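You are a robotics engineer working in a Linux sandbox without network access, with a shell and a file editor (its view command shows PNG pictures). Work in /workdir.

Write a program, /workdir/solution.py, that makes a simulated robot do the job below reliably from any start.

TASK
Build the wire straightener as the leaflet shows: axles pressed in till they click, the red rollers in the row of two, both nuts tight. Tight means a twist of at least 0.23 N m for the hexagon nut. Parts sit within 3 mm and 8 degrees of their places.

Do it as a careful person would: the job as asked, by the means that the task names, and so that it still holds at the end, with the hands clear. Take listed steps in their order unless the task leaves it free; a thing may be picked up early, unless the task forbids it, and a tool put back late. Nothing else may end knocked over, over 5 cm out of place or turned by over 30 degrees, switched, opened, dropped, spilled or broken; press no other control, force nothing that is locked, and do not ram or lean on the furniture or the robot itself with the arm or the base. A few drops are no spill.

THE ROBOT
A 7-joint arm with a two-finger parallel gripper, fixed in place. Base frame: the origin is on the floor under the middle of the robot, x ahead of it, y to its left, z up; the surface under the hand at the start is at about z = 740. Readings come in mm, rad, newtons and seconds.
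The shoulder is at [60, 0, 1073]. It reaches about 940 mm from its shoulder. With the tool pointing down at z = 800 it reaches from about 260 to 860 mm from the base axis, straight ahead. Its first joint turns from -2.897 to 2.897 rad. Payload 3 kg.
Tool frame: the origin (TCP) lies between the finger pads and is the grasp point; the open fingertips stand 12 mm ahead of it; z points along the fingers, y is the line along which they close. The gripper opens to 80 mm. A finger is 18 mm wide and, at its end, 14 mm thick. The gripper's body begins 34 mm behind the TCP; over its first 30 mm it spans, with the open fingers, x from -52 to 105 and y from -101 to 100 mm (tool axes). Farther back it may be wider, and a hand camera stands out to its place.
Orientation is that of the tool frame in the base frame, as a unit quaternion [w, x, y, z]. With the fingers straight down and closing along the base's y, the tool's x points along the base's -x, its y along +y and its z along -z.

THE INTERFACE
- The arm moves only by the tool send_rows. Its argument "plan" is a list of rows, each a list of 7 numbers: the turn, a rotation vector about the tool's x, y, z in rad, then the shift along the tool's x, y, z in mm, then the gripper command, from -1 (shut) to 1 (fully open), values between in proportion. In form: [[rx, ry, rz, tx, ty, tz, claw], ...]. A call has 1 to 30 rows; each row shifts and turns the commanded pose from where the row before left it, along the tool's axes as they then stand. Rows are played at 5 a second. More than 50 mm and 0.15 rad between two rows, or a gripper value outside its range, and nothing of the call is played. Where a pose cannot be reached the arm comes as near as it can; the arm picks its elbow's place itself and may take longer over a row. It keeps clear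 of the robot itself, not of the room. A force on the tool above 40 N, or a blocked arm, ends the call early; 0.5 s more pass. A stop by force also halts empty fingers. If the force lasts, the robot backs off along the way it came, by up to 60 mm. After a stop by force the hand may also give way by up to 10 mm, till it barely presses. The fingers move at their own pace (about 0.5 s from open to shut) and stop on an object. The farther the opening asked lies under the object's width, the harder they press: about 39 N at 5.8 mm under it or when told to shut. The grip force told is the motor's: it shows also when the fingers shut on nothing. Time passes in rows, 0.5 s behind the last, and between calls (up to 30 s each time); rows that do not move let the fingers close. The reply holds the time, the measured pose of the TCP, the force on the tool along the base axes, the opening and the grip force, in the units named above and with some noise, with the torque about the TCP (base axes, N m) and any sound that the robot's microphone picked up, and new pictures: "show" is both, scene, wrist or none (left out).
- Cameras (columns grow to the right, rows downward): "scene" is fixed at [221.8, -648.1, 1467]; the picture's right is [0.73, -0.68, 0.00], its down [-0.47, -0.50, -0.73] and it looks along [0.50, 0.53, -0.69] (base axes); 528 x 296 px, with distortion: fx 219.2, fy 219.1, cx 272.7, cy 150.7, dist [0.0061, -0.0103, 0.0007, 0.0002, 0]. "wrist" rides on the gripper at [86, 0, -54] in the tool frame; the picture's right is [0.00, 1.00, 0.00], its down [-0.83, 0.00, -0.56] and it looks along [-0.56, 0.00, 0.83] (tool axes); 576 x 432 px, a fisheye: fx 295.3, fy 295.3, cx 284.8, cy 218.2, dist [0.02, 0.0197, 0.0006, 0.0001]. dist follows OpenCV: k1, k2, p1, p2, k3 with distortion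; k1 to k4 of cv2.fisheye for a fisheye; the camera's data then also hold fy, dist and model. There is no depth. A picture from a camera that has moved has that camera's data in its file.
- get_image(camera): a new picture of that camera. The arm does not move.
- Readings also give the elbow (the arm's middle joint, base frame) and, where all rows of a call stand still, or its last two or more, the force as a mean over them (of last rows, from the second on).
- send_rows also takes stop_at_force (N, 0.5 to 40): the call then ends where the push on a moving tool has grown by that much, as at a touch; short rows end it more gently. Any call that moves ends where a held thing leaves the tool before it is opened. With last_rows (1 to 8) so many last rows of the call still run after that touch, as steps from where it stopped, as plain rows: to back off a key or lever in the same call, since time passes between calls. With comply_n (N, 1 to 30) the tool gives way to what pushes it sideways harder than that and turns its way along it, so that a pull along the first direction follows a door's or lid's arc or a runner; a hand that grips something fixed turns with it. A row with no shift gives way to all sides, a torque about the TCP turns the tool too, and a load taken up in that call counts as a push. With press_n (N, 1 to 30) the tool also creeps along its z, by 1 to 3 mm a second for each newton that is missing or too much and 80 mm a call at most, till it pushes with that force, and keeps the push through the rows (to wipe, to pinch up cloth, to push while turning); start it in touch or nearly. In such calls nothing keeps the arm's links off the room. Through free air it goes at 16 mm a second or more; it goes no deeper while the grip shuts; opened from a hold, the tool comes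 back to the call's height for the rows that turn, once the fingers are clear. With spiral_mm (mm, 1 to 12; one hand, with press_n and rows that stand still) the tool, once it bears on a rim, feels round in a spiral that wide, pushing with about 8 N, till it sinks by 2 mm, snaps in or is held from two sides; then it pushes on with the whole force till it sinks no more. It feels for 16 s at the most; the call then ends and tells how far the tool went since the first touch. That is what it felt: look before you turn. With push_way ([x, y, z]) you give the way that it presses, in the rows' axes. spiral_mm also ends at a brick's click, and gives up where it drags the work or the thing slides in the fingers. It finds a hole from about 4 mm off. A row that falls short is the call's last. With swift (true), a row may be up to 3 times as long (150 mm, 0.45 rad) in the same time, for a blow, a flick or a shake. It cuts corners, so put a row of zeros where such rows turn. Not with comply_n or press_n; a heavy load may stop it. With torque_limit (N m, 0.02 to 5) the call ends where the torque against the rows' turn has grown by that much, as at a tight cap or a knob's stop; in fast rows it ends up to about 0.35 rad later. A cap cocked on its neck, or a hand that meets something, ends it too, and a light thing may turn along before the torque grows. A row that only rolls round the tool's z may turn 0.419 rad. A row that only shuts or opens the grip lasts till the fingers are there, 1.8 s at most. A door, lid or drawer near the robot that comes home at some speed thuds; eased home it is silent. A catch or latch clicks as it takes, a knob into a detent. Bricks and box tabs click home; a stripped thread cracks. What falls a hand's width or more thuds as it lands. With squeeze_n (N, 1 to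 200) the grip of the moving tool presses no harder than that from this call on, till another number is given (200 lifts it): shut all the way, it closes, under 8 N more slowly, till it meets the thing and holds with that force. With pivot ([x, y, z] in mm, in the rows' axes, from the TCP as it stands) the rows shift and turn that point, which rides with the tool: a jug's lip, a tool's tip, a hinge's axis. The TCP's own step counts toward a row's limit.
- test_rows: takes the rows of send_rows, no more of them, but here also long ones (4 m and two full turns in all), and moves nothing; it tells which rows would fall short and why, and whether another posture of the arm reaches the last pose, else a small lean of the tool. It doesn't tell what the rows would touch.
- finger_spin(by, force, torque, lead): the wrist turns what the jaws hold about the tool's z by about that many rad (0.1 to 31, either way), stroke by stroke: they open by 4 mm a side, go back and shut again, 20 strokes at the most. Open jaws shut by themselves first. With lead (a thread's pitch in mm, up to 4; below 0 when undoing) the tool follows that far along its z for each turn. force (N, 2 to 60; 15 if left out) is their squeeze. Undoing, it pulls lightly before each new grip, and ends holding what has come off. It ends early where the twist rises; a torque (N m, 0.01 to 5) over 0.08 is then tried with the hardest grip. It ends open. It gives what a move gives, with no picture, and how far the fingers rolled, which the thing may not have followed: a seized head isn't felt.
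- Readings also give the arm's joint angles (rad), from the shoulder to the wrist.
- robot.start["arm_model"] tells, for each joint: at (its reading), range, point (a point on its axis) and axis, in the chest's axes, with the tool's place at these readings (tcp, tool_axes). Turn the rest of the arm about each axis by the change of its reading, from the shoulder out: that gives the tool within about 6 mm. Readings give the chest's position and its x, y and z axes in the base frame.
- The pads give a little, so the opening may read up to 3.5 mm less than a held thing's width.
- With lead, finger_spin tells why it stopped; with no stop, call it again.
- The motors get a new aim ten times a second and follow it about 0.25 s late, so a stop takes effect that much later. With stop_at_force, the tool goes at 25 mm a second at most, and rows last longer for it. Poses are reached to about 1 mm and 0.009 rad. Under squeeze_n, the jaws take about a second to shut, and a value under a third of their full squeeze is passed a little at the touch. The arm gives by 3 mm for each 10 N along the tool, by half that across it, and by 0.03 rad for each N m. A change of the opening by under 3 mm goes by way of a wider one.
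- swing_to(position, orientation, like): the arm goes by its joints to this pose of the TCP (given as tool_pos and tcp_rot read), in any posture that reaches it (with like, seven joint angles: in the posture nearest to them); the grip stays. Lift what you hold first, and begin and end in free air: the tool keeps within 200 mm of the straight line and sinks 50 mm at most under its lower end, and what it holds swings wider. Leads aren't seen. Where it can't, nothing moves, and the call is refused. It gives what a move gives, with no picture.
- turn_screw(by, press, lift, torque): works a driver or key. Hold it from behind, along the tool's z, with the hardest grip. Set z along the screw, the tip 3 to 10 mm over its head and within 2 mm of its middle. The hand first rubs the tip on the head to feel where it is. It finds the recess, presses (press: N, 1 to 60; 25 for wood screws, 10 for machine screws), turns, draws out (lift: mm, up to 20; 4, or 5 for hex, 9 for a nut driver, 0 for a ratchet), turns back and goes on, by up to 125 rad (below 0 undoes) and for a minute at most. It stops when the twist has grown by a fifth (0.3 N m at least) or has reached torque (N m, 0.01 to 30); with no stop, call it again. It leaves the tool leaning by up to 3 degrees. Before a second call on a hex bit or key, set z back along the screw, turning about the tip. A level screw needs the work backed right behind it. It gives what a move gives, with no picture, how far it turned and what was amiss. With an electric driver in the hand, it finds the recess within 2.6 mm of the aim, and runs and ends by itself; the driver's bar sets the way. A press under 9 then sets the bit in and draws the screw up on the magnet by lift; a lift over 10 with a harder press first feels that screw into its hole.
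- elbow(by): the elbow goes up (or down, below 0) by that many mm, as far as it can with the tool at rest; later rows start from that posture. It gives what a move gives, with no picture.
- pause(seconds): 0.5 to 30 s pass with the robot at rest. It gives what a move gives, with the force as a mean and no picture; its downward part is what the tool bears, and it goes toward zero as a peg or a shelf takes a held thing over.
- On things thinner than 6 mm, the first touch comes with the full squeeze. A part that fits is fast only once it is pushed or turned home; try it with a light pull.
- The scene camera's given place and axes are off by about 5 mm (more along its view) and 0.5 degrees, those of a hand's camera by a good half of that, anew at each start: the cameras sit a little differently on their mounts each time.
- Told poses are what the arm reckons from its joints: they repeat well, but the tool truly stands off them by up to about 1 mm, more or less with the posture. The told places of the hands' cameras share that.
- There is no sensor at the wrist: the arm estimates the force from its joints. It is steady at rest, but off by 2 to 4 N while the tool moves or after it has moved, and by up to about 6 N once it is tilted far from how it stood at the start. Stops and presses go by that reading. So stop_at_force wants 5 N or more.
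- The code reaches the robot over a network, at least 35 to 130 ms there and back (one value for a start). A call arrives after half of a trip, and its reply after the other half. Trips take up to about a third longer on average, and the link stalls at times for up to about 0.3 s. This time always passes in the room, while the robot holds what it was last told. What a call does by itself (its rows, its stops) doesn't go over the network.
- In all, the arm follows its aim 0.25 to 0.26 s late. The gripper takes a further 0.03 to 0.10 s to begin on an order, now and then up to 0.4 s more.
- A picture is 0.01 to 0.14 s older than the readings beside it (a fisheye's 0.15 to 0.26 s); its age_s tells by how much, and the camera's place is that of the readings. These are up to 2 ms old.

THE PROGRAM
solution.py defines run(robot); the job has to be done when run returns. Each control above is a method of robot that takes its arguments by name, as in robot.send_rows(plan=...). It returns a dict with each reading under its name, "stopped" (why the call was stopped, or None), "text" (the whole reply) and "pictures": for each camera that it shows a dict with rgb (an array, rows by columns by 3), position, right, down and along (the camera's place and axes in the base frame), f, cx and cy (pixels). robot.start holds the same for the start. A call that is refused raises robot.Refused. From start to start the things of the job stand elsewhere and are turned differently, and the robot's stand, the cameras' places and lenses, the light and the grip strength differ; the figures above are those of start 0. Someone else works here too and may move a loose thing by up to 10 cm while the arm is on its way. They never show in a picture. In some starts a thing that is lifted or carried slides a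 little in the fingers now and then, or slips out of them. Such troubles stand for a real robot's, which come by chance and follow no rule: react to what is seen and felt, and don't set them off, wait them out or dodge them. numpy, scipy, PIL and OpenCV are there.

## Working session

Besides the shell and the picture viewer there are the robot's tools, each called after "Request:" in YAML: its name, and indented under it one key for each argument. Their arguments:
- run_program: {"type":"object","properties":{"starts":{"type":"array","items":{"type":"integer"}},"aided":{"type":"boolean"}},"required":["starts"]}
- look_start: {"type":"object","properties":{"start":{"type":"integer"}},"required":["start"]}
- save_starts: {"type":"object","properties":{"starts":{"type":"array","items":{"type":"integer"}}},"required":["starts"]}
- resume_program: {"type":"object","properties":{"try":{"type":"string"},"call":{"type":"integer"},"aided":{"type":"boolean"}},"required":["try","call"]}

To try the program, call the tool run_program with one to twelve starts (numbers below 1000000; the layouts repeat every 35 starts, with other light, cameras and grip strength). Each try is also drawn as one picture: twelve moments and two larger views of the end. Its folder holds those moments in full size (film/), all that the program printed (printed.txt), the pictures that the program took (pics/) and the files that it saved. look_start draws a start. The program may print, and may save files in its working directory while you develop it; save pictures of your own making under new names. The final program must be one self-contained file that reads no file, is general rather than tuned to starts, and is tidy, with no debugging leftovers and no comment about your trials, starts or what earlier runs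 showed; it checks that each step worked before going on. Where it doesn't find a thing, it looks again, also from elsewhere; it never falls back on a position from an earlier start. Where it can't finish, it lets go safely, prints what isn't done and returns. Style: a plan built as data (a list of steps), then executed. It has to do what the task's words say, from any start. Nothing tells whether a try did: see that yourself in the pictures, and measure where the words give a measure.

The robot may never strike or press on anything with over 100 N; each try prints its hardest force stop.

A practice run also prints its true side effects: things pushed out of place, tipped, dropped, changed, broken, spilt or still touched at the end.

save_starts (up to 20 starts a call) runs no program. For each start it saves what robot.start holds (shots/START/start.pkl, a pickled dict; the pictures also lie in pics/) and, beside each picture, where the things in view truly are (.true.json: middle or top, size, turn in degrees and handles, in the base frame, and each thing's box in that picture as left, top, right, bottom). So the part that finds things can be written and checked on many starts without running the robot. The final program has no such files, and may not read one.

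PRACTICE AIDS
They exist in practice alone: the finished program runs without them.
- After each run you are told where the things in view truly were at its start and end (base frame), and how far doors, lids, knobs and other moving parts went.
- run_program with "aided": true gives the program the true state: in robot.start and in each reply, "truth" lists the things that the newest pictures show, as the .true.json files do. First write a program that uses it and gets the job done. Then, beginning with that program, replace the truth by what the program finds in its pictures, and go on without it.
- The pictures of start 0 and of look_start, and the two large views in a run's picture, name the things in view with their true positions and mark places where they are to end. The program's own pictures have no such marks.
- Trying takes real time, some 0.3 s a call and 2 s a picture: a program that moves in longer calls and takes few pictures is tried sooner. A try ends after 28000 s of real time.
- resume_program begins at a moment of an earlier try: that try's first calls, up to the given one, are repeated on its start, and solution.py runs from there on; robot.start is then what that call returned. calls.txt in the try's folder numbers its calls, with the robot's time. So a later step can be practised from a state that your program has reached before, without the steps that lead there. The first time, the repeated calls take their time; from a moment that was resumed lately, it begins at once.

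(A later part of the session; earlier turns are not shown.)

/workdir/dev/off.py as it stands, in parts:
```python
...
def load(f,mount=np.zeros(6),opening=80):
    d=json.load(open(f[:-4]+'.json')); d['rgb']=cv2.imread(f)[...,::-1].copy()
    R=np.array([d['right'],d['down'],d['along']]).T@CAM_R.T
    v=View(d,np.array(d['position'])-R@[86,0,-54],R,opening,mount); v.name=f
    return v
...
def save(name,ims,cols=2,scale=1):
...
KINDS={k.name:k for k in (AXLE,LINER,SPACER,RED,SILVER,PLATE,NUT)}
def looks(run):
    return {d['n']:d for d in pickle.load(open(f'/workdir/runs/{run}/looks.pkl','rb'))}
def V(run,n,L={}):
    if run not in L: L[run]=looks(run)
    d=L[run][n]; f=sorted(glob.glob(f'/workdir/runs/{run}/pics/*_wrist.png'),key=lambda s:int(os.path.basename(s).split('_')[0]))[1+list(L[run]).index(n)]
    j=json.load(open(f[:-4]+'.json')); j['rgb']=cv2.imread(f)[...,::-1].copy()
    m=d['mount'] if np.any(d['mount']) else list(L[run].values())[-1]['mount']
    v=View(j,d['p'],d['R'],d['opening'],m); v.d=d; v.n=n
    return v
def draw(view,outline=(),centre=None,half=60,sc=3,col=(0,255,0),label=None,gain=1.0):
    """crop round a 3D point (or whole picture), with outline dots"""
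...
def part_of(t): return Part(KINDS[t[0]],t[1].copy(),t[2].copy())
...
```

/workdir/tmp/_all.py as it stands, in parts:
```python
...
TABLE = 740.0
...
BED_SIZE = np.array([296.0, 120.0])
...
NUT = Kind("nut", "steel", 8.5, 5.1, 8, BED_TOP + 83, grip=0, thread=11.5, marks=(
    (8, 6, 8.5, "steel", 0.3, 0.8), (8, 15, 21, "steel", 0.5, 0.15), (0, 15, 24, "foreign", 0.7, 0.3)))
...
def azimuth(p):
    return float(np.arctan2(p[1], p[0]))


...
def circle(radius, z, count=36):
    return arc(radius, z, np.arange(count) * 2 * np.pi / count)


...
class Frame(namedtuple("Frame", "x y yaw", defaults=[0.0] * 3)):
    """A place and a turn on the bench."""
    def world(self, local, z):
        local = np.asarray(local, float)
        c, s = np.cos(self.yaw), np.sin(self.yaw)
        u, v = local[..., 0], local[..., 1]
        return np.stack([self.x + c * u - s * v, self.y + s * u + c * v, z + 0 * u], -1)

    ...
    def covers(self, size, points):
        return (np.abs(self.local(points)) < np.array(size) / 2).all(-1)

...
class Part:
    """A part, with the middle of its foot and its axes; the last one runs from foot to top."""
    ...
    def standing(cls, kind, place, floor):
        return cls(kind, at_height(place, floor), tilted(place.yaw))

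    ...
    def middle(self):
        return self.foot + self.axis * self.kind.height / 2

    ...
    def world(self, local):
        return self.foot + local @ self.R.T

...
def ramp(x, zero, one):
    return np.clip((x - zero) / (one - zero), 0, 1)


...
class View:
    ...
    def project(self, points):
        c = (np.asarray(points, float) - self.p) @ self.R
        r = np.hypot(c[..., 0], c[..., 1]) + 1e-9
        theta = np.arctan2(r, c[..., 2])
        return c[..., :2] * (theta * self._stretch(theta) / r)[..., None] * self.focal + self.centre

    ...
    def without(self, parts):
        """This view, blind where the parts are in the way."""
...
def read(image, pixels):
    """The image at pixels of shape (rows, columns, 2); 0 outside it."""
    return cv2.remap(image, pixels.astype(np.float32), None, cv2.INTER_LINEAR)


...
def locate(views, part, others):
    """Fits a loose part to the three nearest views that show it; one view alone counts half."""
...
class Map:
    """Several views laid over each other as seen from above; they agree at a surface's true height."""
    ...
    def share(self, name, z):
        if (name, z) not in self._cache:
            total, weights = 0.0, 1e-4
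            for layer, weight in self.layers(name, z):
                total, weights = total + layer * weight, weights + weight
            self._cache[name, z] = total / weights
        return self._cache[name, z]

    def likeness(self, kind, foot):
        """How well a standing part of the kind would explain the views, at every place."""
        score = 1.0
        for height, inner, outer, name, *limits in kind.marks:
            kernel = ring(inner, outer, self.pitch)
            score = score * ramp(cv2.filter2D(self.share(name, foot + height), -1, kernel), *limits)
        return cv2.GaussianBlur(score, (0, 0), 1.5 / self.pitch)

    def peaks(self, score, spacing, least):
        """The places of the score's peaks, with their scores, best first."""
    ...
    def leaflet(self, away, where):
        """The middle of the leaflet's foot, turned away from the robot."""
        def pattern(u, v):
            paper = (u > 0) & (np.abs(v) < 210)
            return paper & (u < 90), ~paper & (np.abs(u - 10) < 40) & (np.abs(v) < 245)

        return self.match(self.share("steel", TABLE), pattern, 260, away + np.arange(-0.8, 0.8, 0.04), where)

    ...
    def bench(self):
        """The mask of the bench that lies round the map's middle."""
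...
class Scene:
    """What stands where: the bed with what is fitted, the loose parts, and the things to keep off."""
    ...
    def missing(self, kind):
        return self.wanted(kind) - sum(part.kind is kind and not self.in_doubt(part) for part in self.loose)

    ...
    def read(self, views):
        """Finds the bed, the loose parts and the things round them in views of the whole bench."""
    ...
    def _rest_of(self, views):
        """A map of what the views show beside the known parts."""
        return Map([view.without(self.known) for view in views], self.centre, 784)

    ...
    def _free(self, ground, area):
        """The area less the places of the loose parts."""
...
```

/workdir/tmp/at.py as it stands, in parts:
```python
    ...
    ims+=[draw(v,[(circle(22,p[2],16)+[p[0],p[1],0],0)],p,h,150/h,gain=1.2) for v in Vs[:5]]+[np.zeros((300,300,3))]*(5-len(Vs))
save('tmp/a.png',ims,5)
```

```bash
cd /workdir; cat > tmp/ds.py <<'E'
exec(open('/workdir/dev/off.py').read())
RUNS={0:'023_start0',2:'022_start2',3:'022_start3',1:'016_start1',4:'016_start4',5:'016_start5',6:'016_start6',7:'016_start7',8:'025_start8',9:'024_start9'}
RUNS.update({k:f'025_start{k}' for k in range(10,15)}); RUNS.update({k-35:f'026_start{k}' for k in range(50,60)}); RUNS.update({k-35:f'027_start{k}' for k in range(60,70)})
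RUNS=dict(sorted(RUNS.items()))
def first(s):
    r=RUNS[s]; L=looks(r); n0=[n for n in L if L[n]['bed']][:10]
    return [V(r,n) for n in n0], Frame(*L[n0[0]]['bed'])
def scene0(s):
    Vs,bed=first(s); sc=Scene(); sc.bed=bed; sc.read(Vs); return sc,Vs
def rgbmap(Vs,centre,reach,z=TABLE,pitch=2.0):
    m=Map(Vs,centre,reach,pitch)
    W=[copy(v) for v in Vs]
    for v in W: v.material=(lambda v: (lambda n: v.rgb[...,n]))(v)
    m.views=W
    return m,np.ascontiguousarray(np.clip(np.dstack([m.share(k,z) for k in range(3)]),0,255).astype(np.uint8))
E
cat > tmp/t31.py <<'E'
exec(open('/workdir/tmp/ds.py').read())
ims=[]
for s in map(int,sys.argv[1:]):
    try: sc,Vs=scene0(s)
    except Exception as e: print(s,repr(e)); continue
    m,im=rgbmap(Vs,sc.bed,560,TABLE+8)
    for p in sc.loose:
        if p.kind is NUT: cv2.circle(im,tuple(((p.middle[:2]-m.corner)/2).astype(int).tolist()),10,(0,255,0),1)
    a=np.degrees(azimuth(sc.bed))+90
    im=cv2.warpAffine(im,cv2.getRotationMatrix2D((m.size/2,m.size/2),a,1),(m.size,m.size))[130:430]
    cv2.putText(im,str(s),(4,16),0,.6,(255,255,0),2)
    print(s,{k.name:sc.missing(k) for k in KINDS.values() if sc.missing(k)},[np.round(p.middle[:2]).tolist() for p in sc.loose if p.kind is NUT],flush=True)
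    ims.append(im)
save('tmp/a.png',ims,3)
E
rm -f tmp/a.png; time python3 tmp/t31.py 15 16 17 18 19 20 21 22 23 24 25 26
```

```text
15 {} [[516.0, 364.0], [704.0, 164.0]]
16 {'nut': 1} [[475.0, 232.0]]
17 {} [[611.0, 189.0], [629.0, 283.0]]
18 {} [[550.0, -467.0], [680.0, -553.0]]
19 {} [[334.0, -86.0], [538.0, -470.0]]
20 {'nut': 1} [[602.0, 162.0]]
21 {} [[653.0, 252.0], [733.0, 180.0]]
22 {} [[318.0, -357.0], [566.0, -359.0]]
23 {} [[358.0, 212.0], [658.0, 366.0]]
24 {} [[501.0, 101.0], [741.0, 41.0]]
25 {} [[579.0, 332.0], [763.0, 258.0]]
26 {} [[565.0, 182.0], [673.0, 234.0]]
real	1m42.118s
user	1m36.403s
sys	0m6.324s
```

View /workdir/tmp/a.png

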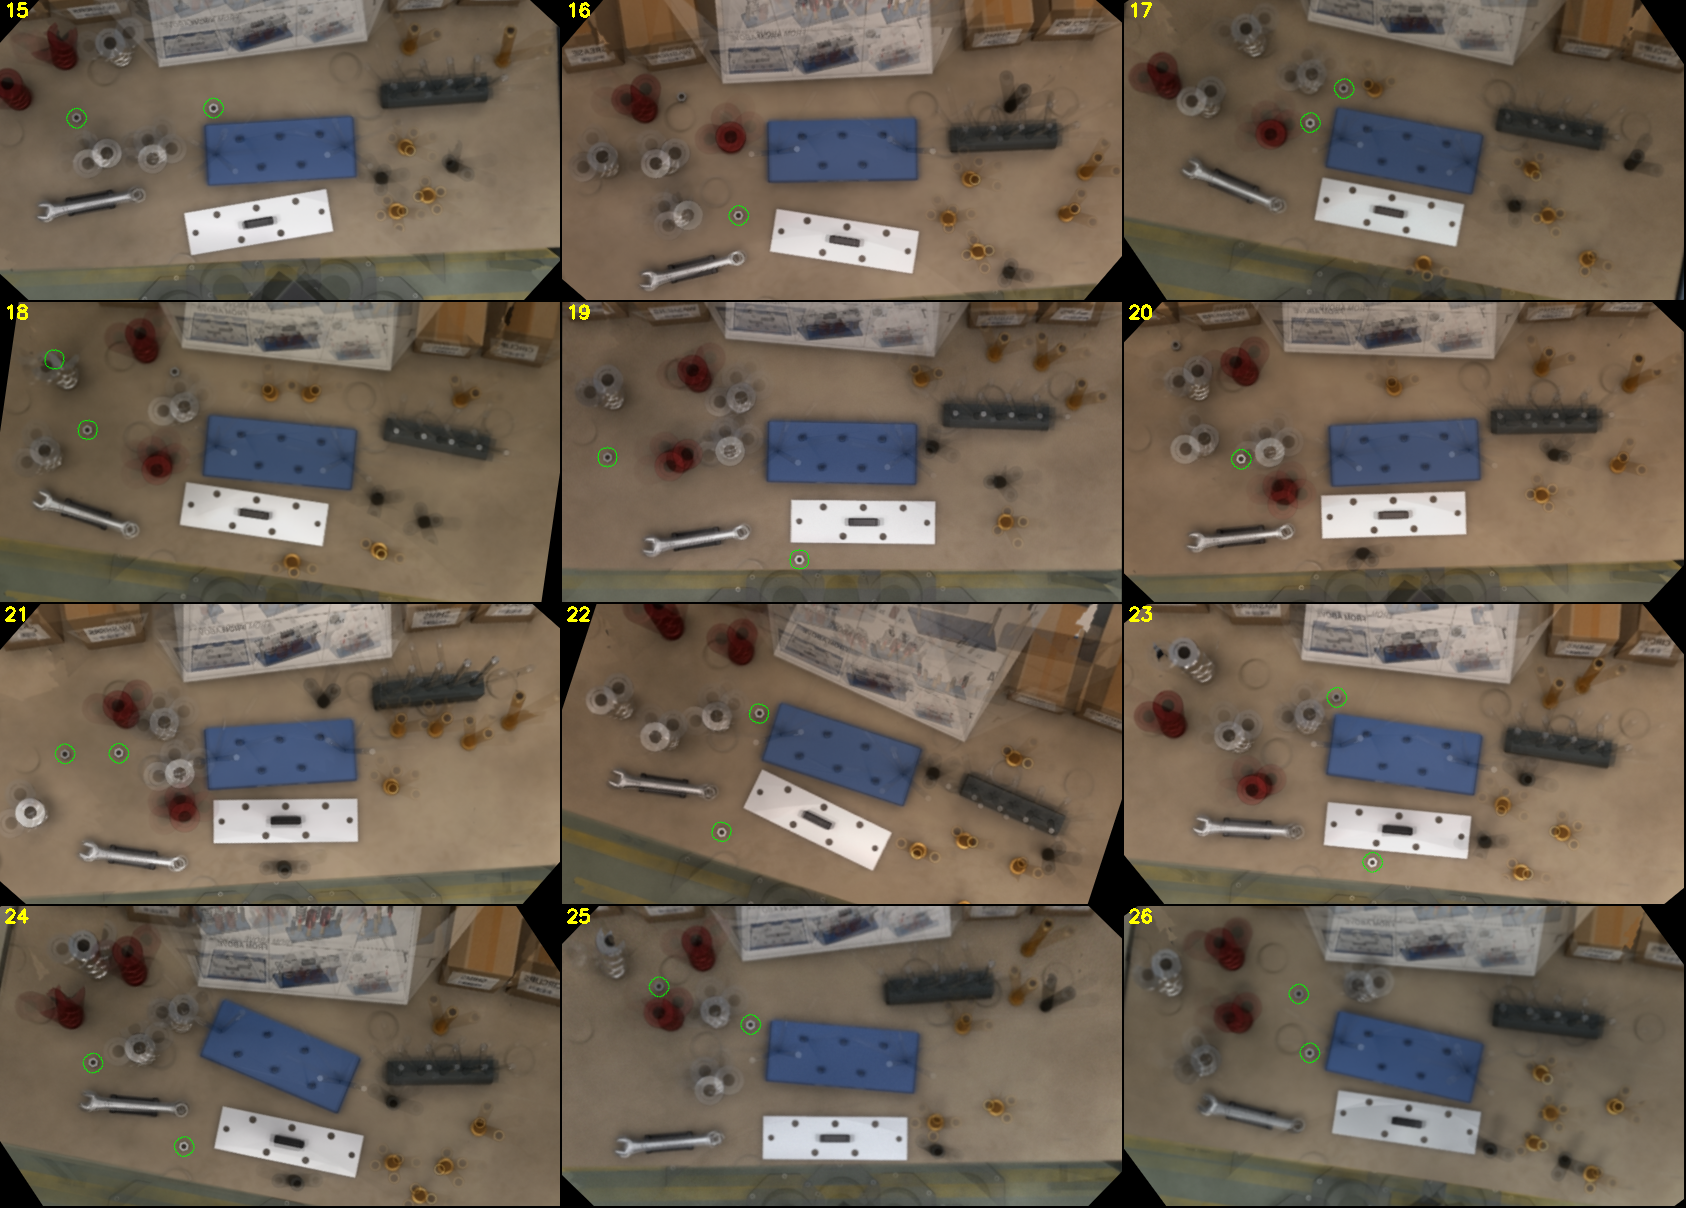

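```bash
cd /workdir; rm -f tmp/a.png; time python3 tmp/t31.py 27 28 29 30 31 32 33 34 10 11 12 13
```

```text
27 {} [[471.0, -348.0], [519.0, -460.0]]
28 {} [[438.0, 282.0], [756.0, 258.0]]
29 {} [[441.0, 211.0], [491.0, 185.0]]
30 {} [[785.0, 115.0], [735.0, 121.0]]
31 {} [[332.0, 227.0], [658.0, 341.0]]
32 {'axle': 1} [[179.0, 310.0], [421.0, 220.0]]
33 {} [[400.0, 96.0], [672.0, 130.0]]
34 {} [[694.0, 44.0], [480.0, 490.0]]
10 {'axle': 1} [[424.0, 214.0], [540.0, 236.0]]
11 {} [[287.0, 188.0], [893.0, 48.0]]
12 {} [[389.0, -276.0], [457.0, -398.0]]
13 {'nut': 1} [[796.0, 14.0]]
real	1m37.342s
user	1m33.380s
sys	0m5.762s
```

View /workdir/tmp/a.png

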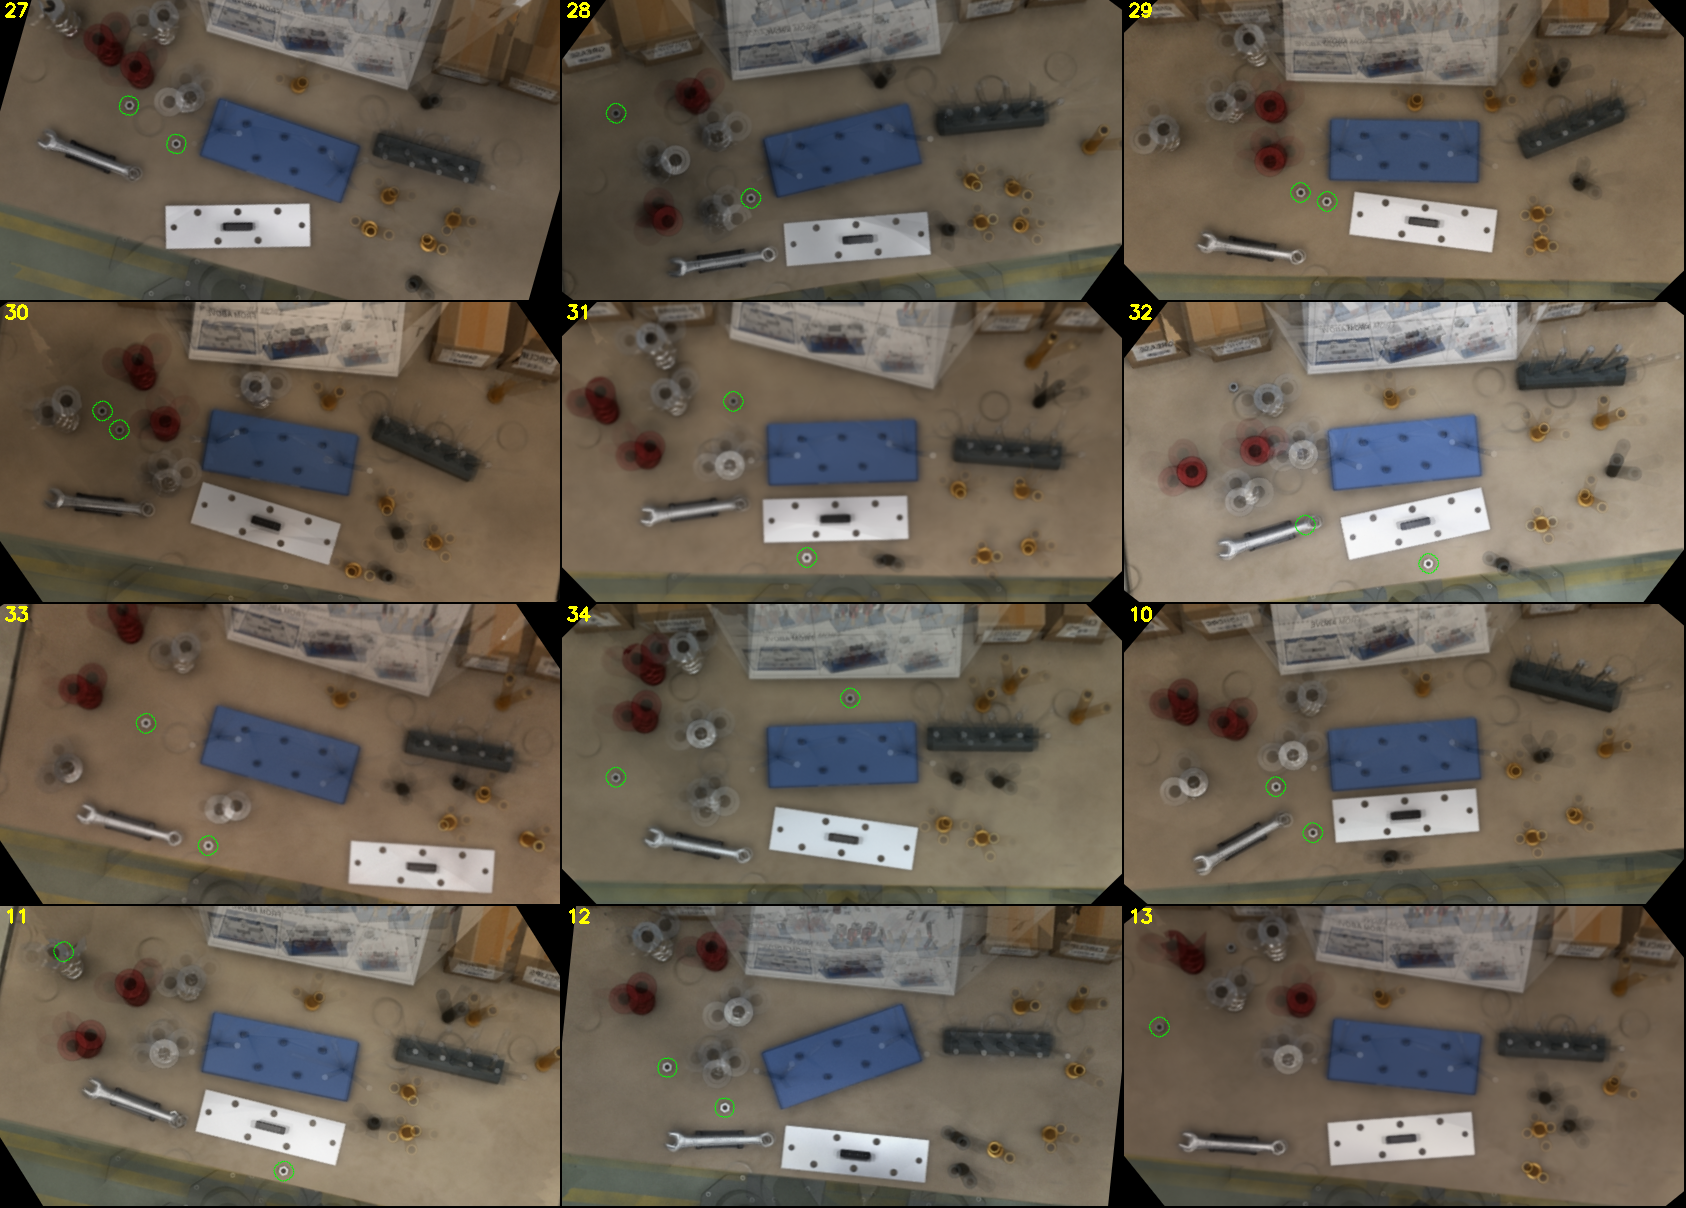

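```bash
cd /workdir; cat > tmp/t32.py <<'E'
exec(open('/workdir/tmp/ds.py').read())
cv2.setNumThreads(1)
os.makedirs('tmp/sc',exist_ok=True)
for s in list(RUNS)[int(sys.argv[1])::2]:
    try: sc,Vs=scene0(s)
    except Exception as e: print(s,repr(e)); continue
    pickle.dump(dict(bed=tuple(sc.bed),parts=[(p.kind.name,p.foot,p.R) for p in sc.loose],fixtures=sc.fixtures,room=sc.room),open(f'tmp/sc/{s}.pkl','wb'))
    if s<10 or s==14: print(s,{k.name:sc.missing(k) for k in KINDS.values() if sc.missing(k)},[np.round(p.middle[:2]).tolist() for p in sc.loose if p.kind is NUT],flush=True)
E
cat >> tmp/ds.py <<'E'
def cached(s):
    d=pickle.load(open(f'/workdir/tmp/sc/{s}.pkl','rb')); sc=Scene(); sc.bed=sc.centre=Frame(*d['bed']); sc.loose=[part_of(t) for t in d['parts']]; sc.fixtures=d['fixtures']; sc.room=d['room']; return sc
E
export OMP_NUM_THREADS=1 OPENBLAS_NUM_THREADS=1; time (python3 tmp/t32.py 0 & python3 tmp/t32.py 1; wait)
```

```text
1 {} [[182.0, 345.0], [512.0, 513.0]]
0 {} [[284.0, -87.0], [626.0, -111.0]]
3 {} [[423.0, -176.0], [613.0, -298.0]]
2 {} [[138.0, -603.0], [164.0, -561.0]]
5 {} [[496.0, -404.0], [762.0, -182.0]]
4 {} [[421.0, 151.0], [713.0, 159.0]]
7 {'axle': 1, 'nut': 1} [[720.0, 18.0]]
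6 {} [[747.0, -3.0], [501.0, 89.0]]
9 {} [[693.0, 92.0], [555.0, 482.0]]
8 {} [[711.0, -9.0], [767.0, 209.0]]
14 {'silver roller': 1} [[391.0, 94.0], [631.0, 262.0]]
real	2m19.549s
user	4m25.973s
sys	0m1.597s
```

```bash
cd /workdir; cat > tmp/t33.py <<'E'
exec(open('/workdir/tmp/ds.py').read())
cv2.setNumThreads(1)
_m=material
def material(tones,name):
    if name=='grey':
        warm=tones[...,0]+tones[...,1]
        return ramp(warm,-0.1,-0.22)*ramp(warm,-0.7,-0.55)
    if name=='notbench':
        return 1-ramp(np.maximum(np.abs(tones[...,0]),np.abs(tones[...,1])*.8),.12,.07)
    return _m(tones,name)
import dataclasses
N2=dataclasses.replace(NUT,marks=((8,6,8.5,'grey',.3,.8),(8,15,21,'grey',.5,.15),(0,15,24,'foreign',.9,.4)))
for s in list(RUNS)[int(sys.argv[1])::2]:
    sc=cached(s); Vs,_=first(s); sc.loose=[p for p in sc.loose if p.kind is not NUT]
    g=sc._rest_of(Vs); area=g.bench()&~sc.bed.covers(BED_SIZE+8,g.places)
    score=g.likeness(N2,TABLE)*sc._free(g,area)
    out=[]
    for place,v in g.peaks(score,21,.15)[:5]:
        f,sup=locate(Vs,Part.standing(NUT,place,TABLE),sc.known)
        out.append(f'({f.middle[0]:.0f},{f.middle[1]:.0f}){v:.2f}*{sup:.2f}')
    print(s,' '.join(out),flush=True)
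E
export OMP_NUM_THREADS=1 OPENBLAS_NUM_THREADS=1; time (python3 tmp/t33.py 0 & python3 tmp/t33.py 1; wait) | sort -n
```

```text
0 (284,-87)0.97*0.99 (627,-112)0.91*1.00 (609,387)0.58*0.43 (581,385)0.56*0.38 (365,-425)0.51*0.64
1 (513,514)0.91*0.98 (182,344)0.82*0.97 (155,812)0.82*0.40 (558,27)0.51*0.62 (572,47)0.47*0.57
2 (139,-604)0.98*1.00 (165,-561)0.98*1.00 (649,-157)0.65*0.40 (664,-185)0.62*0.35 (-43,-526)0.55*0.64
3 (424,-176)0.98*1.00 (612,-299)0.96*0.99 (576,380)0.59*0.34 (597,187)0.58*0.33 (602,380)0.58*0.44
4 (421,152)0.99*0.99 (714,160)0.98*0.97 (156,710)0.60*0.42 (337,810)0.59*0.59 (955,233)0.53*0.36
5 (496,-405)0.99*1.00 (763,-182)0.77*1.00 (656,380)0.70*0.45 (859,294)0.63*0.56 (683,186)0.61*0.44
6 (747,-2)0.91*0.98 (501,90)0.88*0.91 (285,603)0.64*0.36 (261,581)0.63*0.35 (411,453)0.55*0.41
7 (773,243)0.97*0.85 (720,18)0.95*0.94 (628,-3)0.53*0.47 (649,18)0.47*0.39 (409,613)0.46*0.41
8 (711,-10)0.93*0.99 (768,208)0.89*0.99 (405,462)0.58*0.40 (266,603)0.57*0.39 (426,486)0.55*0.38
9 (693,92)0.95*0.97 (554,481)0.76*0.97 (293,677)0.66*0.36 (467,755)0.58*0.67 (443,776)0.55*0.73
10 (424,214)0.96*0.82 (539,236)0.94*0.85 (203,752)0.61*0.33 (544,12)0.47*0.67 (496,175)0.47*0.54
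11 (287,188)0.97*0.96 (216,644)0.70*0.40 (239,668)0.64*0.41 (378,531)0.56*0.41 (413,731)0.55*0.68
12 (389,-275)0.98*1.00 (458,-399)0.96*0.99 (563,353)0.63*0.43 (597,347)0.63*0.40 (551,156)0.57*0.40
13 (796,13)0.89*1.00 (366,782)0.61*0.55 (202,665)0.58*0.33 (830,225)0.57*0.90 (325,513)0.57*0.41
14 (391,94)0.98*0.90 (630,261)0.92*0.93 (212,707)0.67*0.36 (371,777)0.58*0.62 (347,549)0.53*0.50
15 (515,364)0.97*1.00 (705,164)0.93*0.99 (130,743)0.61*0.36 (151,767)0.56*0.40 (266,600)0.52*0.42
16 (475,232)0.93*0.99 (717,338)0.63*0.99 (90,767)0.63*0.30 (236,614)0.52*0.43 (116,777)0.50*0.50
17 (610,188)0.98*1.00 (630,282)0.94*0.98 (273,655)0.59*0.42 (389,494)0.54*0.46 (246,641)0.54*0.32
18 (549,-468)0.95*1.00 (689,-312)0.79*1.00 (610,323)0.60*0.41 (643,323)0.58*0.32 (409,-532)0.57*0.44
19 (333,-86)0.98*1.00 (538,-470)0.90*0.98 (823,480)0.62*0.36 (600,405)0.56*0.38 (631,405)0.53*0.44
20 (603,162)0.97*1.00 (129,698)0.61*0.38 (274,551)0.54*0.49 (156,713)0.51*0.39 (549,-32)0.48*0.58
21 (196,820)0.99*0.38 (654,252)0.94*0.96 (733,179)0.90*0.99 (222,783)0.52*0.23 (563,50)0.49*0.57
22 (317,-356)0.93*1.00 (567,-358)0.92*0.98 (527,275)0.66*0.37 (552,277)0.63*0.53 (382,-420)0.48*0.46
23 (358,211)0.99*1.00 (659,365)0.88*0.99 (218,708)0.63*0.31 (361,564)0.58*0.39 (522,114)0.51*0.49
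24 (502,100)0.94*0.97 (742,42)0.89*0.94 (288,690)0.65*0.33 (472,756)0.61*0.69 (449,784)0.60*0.74
25 (579,331)0.98*1.00 (764,259)0.95*0.99 (280,710)0.65*0.39 (586,-32)0.53*0.59 (599,-10)0.49*0.60
26 (566,181)0.98*1.00 (674,234)0.96*1.00 (375,772)0.70*0.59 (393,515)0.60*0.47 (393,751)0.58*0.69
27 (471,-349)0.96*0.98 (520,-460)0.93*0.94 (562,239)0.69*0.44 (597,240)0.59*0.32 (565,46)0.51*0.40
28 (438,283)0.96*0.96 (756,258)0.93*0.99 (210,616)0.60*0.41 (63,748)0.58*0.41 (97,772)0.45*0.46
29 (442,210)0.95*0.91 (491,186)0.94*0.97 (173,713)0.61*0.50 (232,568)0.52*0.53 (332,813)0.50*0.63
30 (785,114)0.94*1.00 (734,121)0.87*0.99 (431,534)0.61*0.43 (256,646)0.58*0.36 (400,1078)0.48*0.38
31 (332,227)1.00*1.00 (659,341)0.92*0.97 (115,711)0.69*0.36 (279,607)0.55*0.38 (605,47)0.53*0.57
32 (179,309)0.88*0.87 (704,351)0.81*1.00 (416,220)0.56*0.50 (170,799)0.51*0.56 (97,1053)0.50*0.41
33 (400,96)0.99*0.99 (673,130)0.98*0.99 (197,681)0.71*0.44 (215,701)0.65*0.41 (353,558)0.59*0.48
34 (693,43)0.93*0.98 (479,489)0.89*0.97 (156,689)0.62*0.38 (337,810)0.62*0.71 (297,535)0.54*0.49
real	2m37.322s
user	5m0.691s
sys	0m0.597s
```

```bash
cd /workdir; cat > tmp/t34.py <<'E'
exec(open('/workdir/tmp/t33.py').read().split('for s in list')[0])
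ims=[]
for s,p in ((20,(835,200)),(13,(830,225)),(16,(717,338)),(9,(554,481))):
    sc=cached(s); Vs,_=first(s); sc.loose=[q for q in sc.loose if q.kind is not NUT]
    W=[v.without(sc.known) for v in Vs]
    m,im=rgbmap(W,p,60,TABLE+8,1.0); g=Map(W,p,60,1.0)
    ims+=[im*1.3,g.share('grey',TABLE+8)*255,g.share('foreign',TABLE)*255,g.share('notbench',TABLE)*255,g.likeness(N2,TABLE)*255]
    print(g.peaks(g.likeness(N2,TABLE),21,.02)[:2])
    ims[-5:]=[cv2.resize(i.astype(np.float32),(240,240)) for i in ims[-5:]]
save('tmp/a.png',ims,5)
E
rm -f tmp/a.png; python3 tmp/t34.py
```

```text
[(Frame(x=np.float64(853.5), y=np.float64(237.5), yaw=0.0), 0.13931609690189362)]
[(Frame(x=np.float64(829.5), y=np.float64(225.5), yaw=0.0), 0.6052204370498657), (Frame(x=np.float64(878.5), y=np.float64(284.5), yaw=0.0), 0.14213505387306213)]
[(Frame(x=np.float64(716.5), y=np.float64(337.5), yaw=0.0), 0.6897627711296082), (Frame(x=np.float64(776.5), y=np.float64(390.5), yaw=0.0), 0.4393691122531891)]
[(Frame(x=np.float64(554.5), y=np.float64(481.5), yaw=0.0), 0.781292736530304), (Frame(x=np.float64(573.5), y=np.float64(540.5), yaw=0.0), 0.3474702537059784)]
```

View /workdir/tmp/a.png

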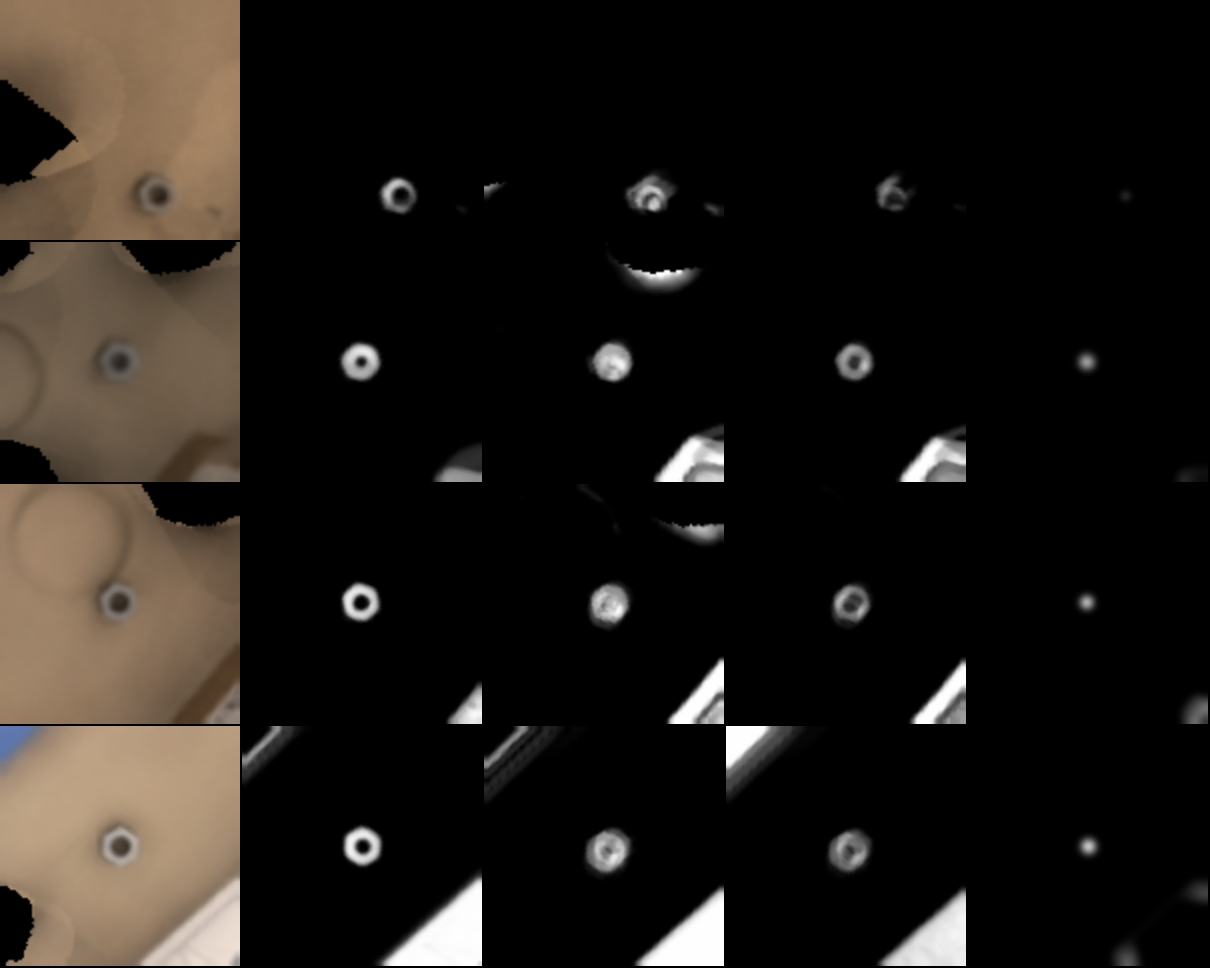

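```bash
cd /workdir; cat > tmp/t35.py <<'E'
exec(open('/workdir/tmp/ds.py').read())
ims=[]
for s,p in ((11,(545,15)),(15,(575,50)),(12,(380,-330)),(32,(470,170))):
    r=RUNS[s]; L=looks(r); p=np.array([*p,757.])
    Vs=[V(r,n) for n in list(L)[:60]]
    Vs=[v for v in Vs if read(v.open,v.project([circle(70,0,8)+p])).min()>.5]; Vs.sort(key=lambda v:np.linalg.norm(v.p-p))
    ims+=[draw(v,[],p,100,2,gain=1.3) for v in Vs[:4]]+[np.zeros((400,400,3))]*(4-len(Vs))
save('tmp/a.png',ims,4)
E
rm -f tmp/a.png; python3 tmp/t35.py
```

```text
(no output)
```

View /workdir/tmp/a.png

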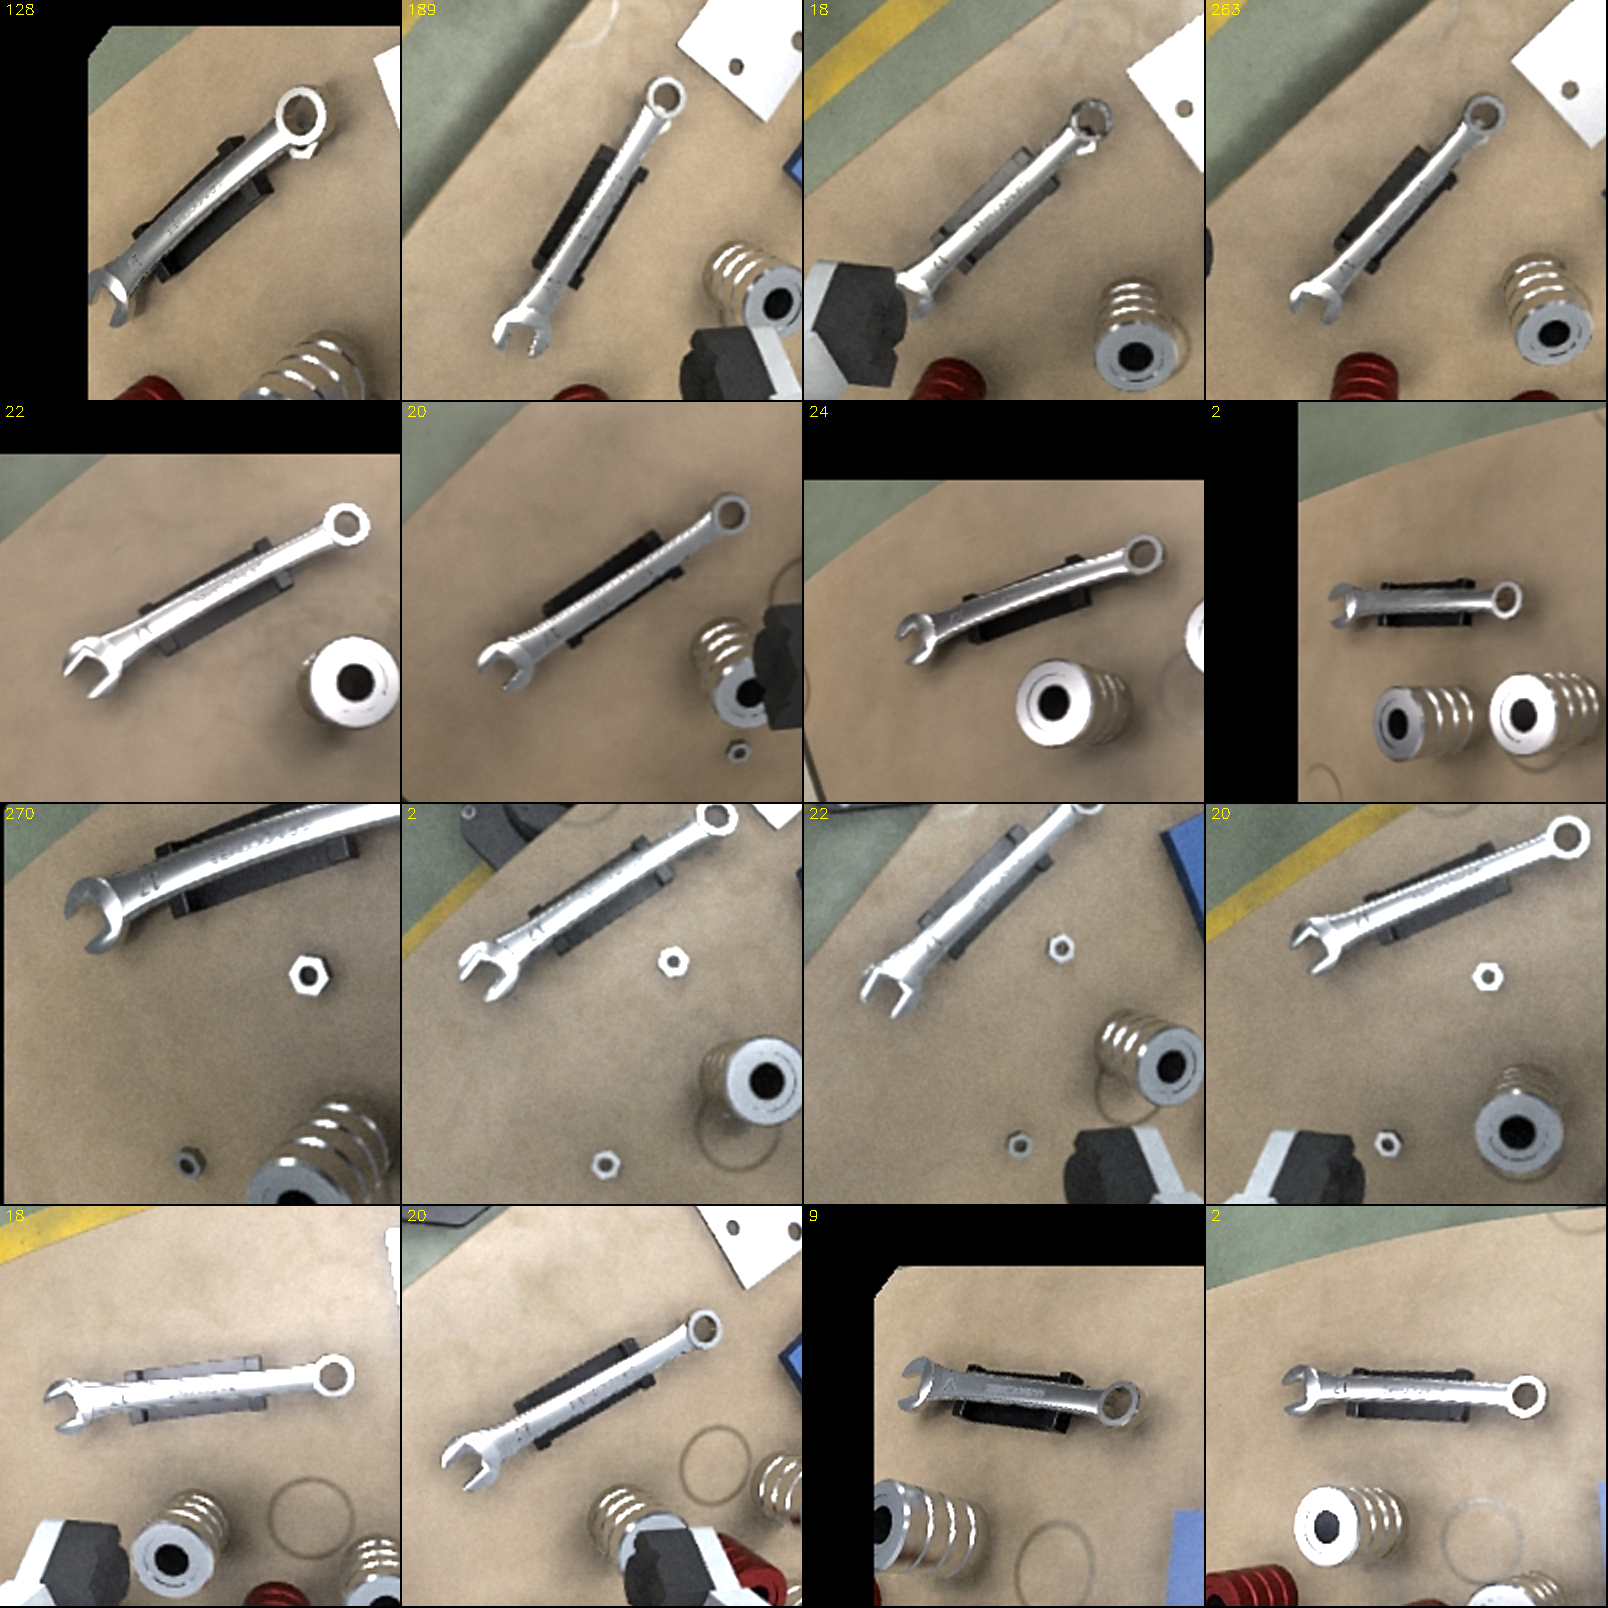

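```bash
cd /workdir; grep -l -i leaflet tmp/*.py dev/*.py; ls pics | head; ls runs/002_start1/pics runs/004_start0/pics | head -60
```

```text
tmp/_all.py
runs/002_start1/pics:
000_scene.json
000_scene.png
000_wrist.json
000_wrist.png

runs/004_start0/pics:
000_scene.json
000_scene.png
000_wrist.json
000_wrist.png
002_wrist.json
002_wrist.png
```

```bash
cd /workdir; cat > tmp/t36.py <<'E'
exec(open('/workdir/tmp/ds.py').read())
s=11; sc=cached(s); Vs,_=first(s)
rough=Map(Vs,sc.bed,784,4.0); lf,score=rough.leaflet(azimuth(sc.bed),np.linalg.norm(rough.places-sc.bed[:2],axis=-1)<300)
print(lf,score)
r=RUNS[s]; L=looks(r)
c=lf.world([35,0],TABLE+60)
A=[V(r,n) for n in L if np.linalg.norm(L[n]['p']-c)<330]
best=[]
for side in (-130,0,130):
    q=lf.world([35,side],TABLE+60)
    W=[v for v in A if read(v.open,v.project([circle(50,0,8)+q])).min()>.5]; W.sort(key=lambda v:np.linalg.norm(v.p-q)); best+=W[:2]
ims=[]
for v in best:
    u,w=np.meshgrid(np.arange(230,-230,-.6),np.arange(300,-10,-.6))
    P=lf.world(np.dstack([w*np.cos(1.05),u]),0); P[...,2]=TABLE+w*np.sin(1.05)
    ims.append(read(v.rgb,v.project(P))*1.1)
save('tmp/a.png',ims,2)
E
rm -f tmp/a.png; python3 tmp/t36.py
```

```text
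Frame(x=np.float64(609.5777134795072), y=np.float64(453.12939133454574), yaw=np.float64(0.759926618925042)) 0.729944109916687
```

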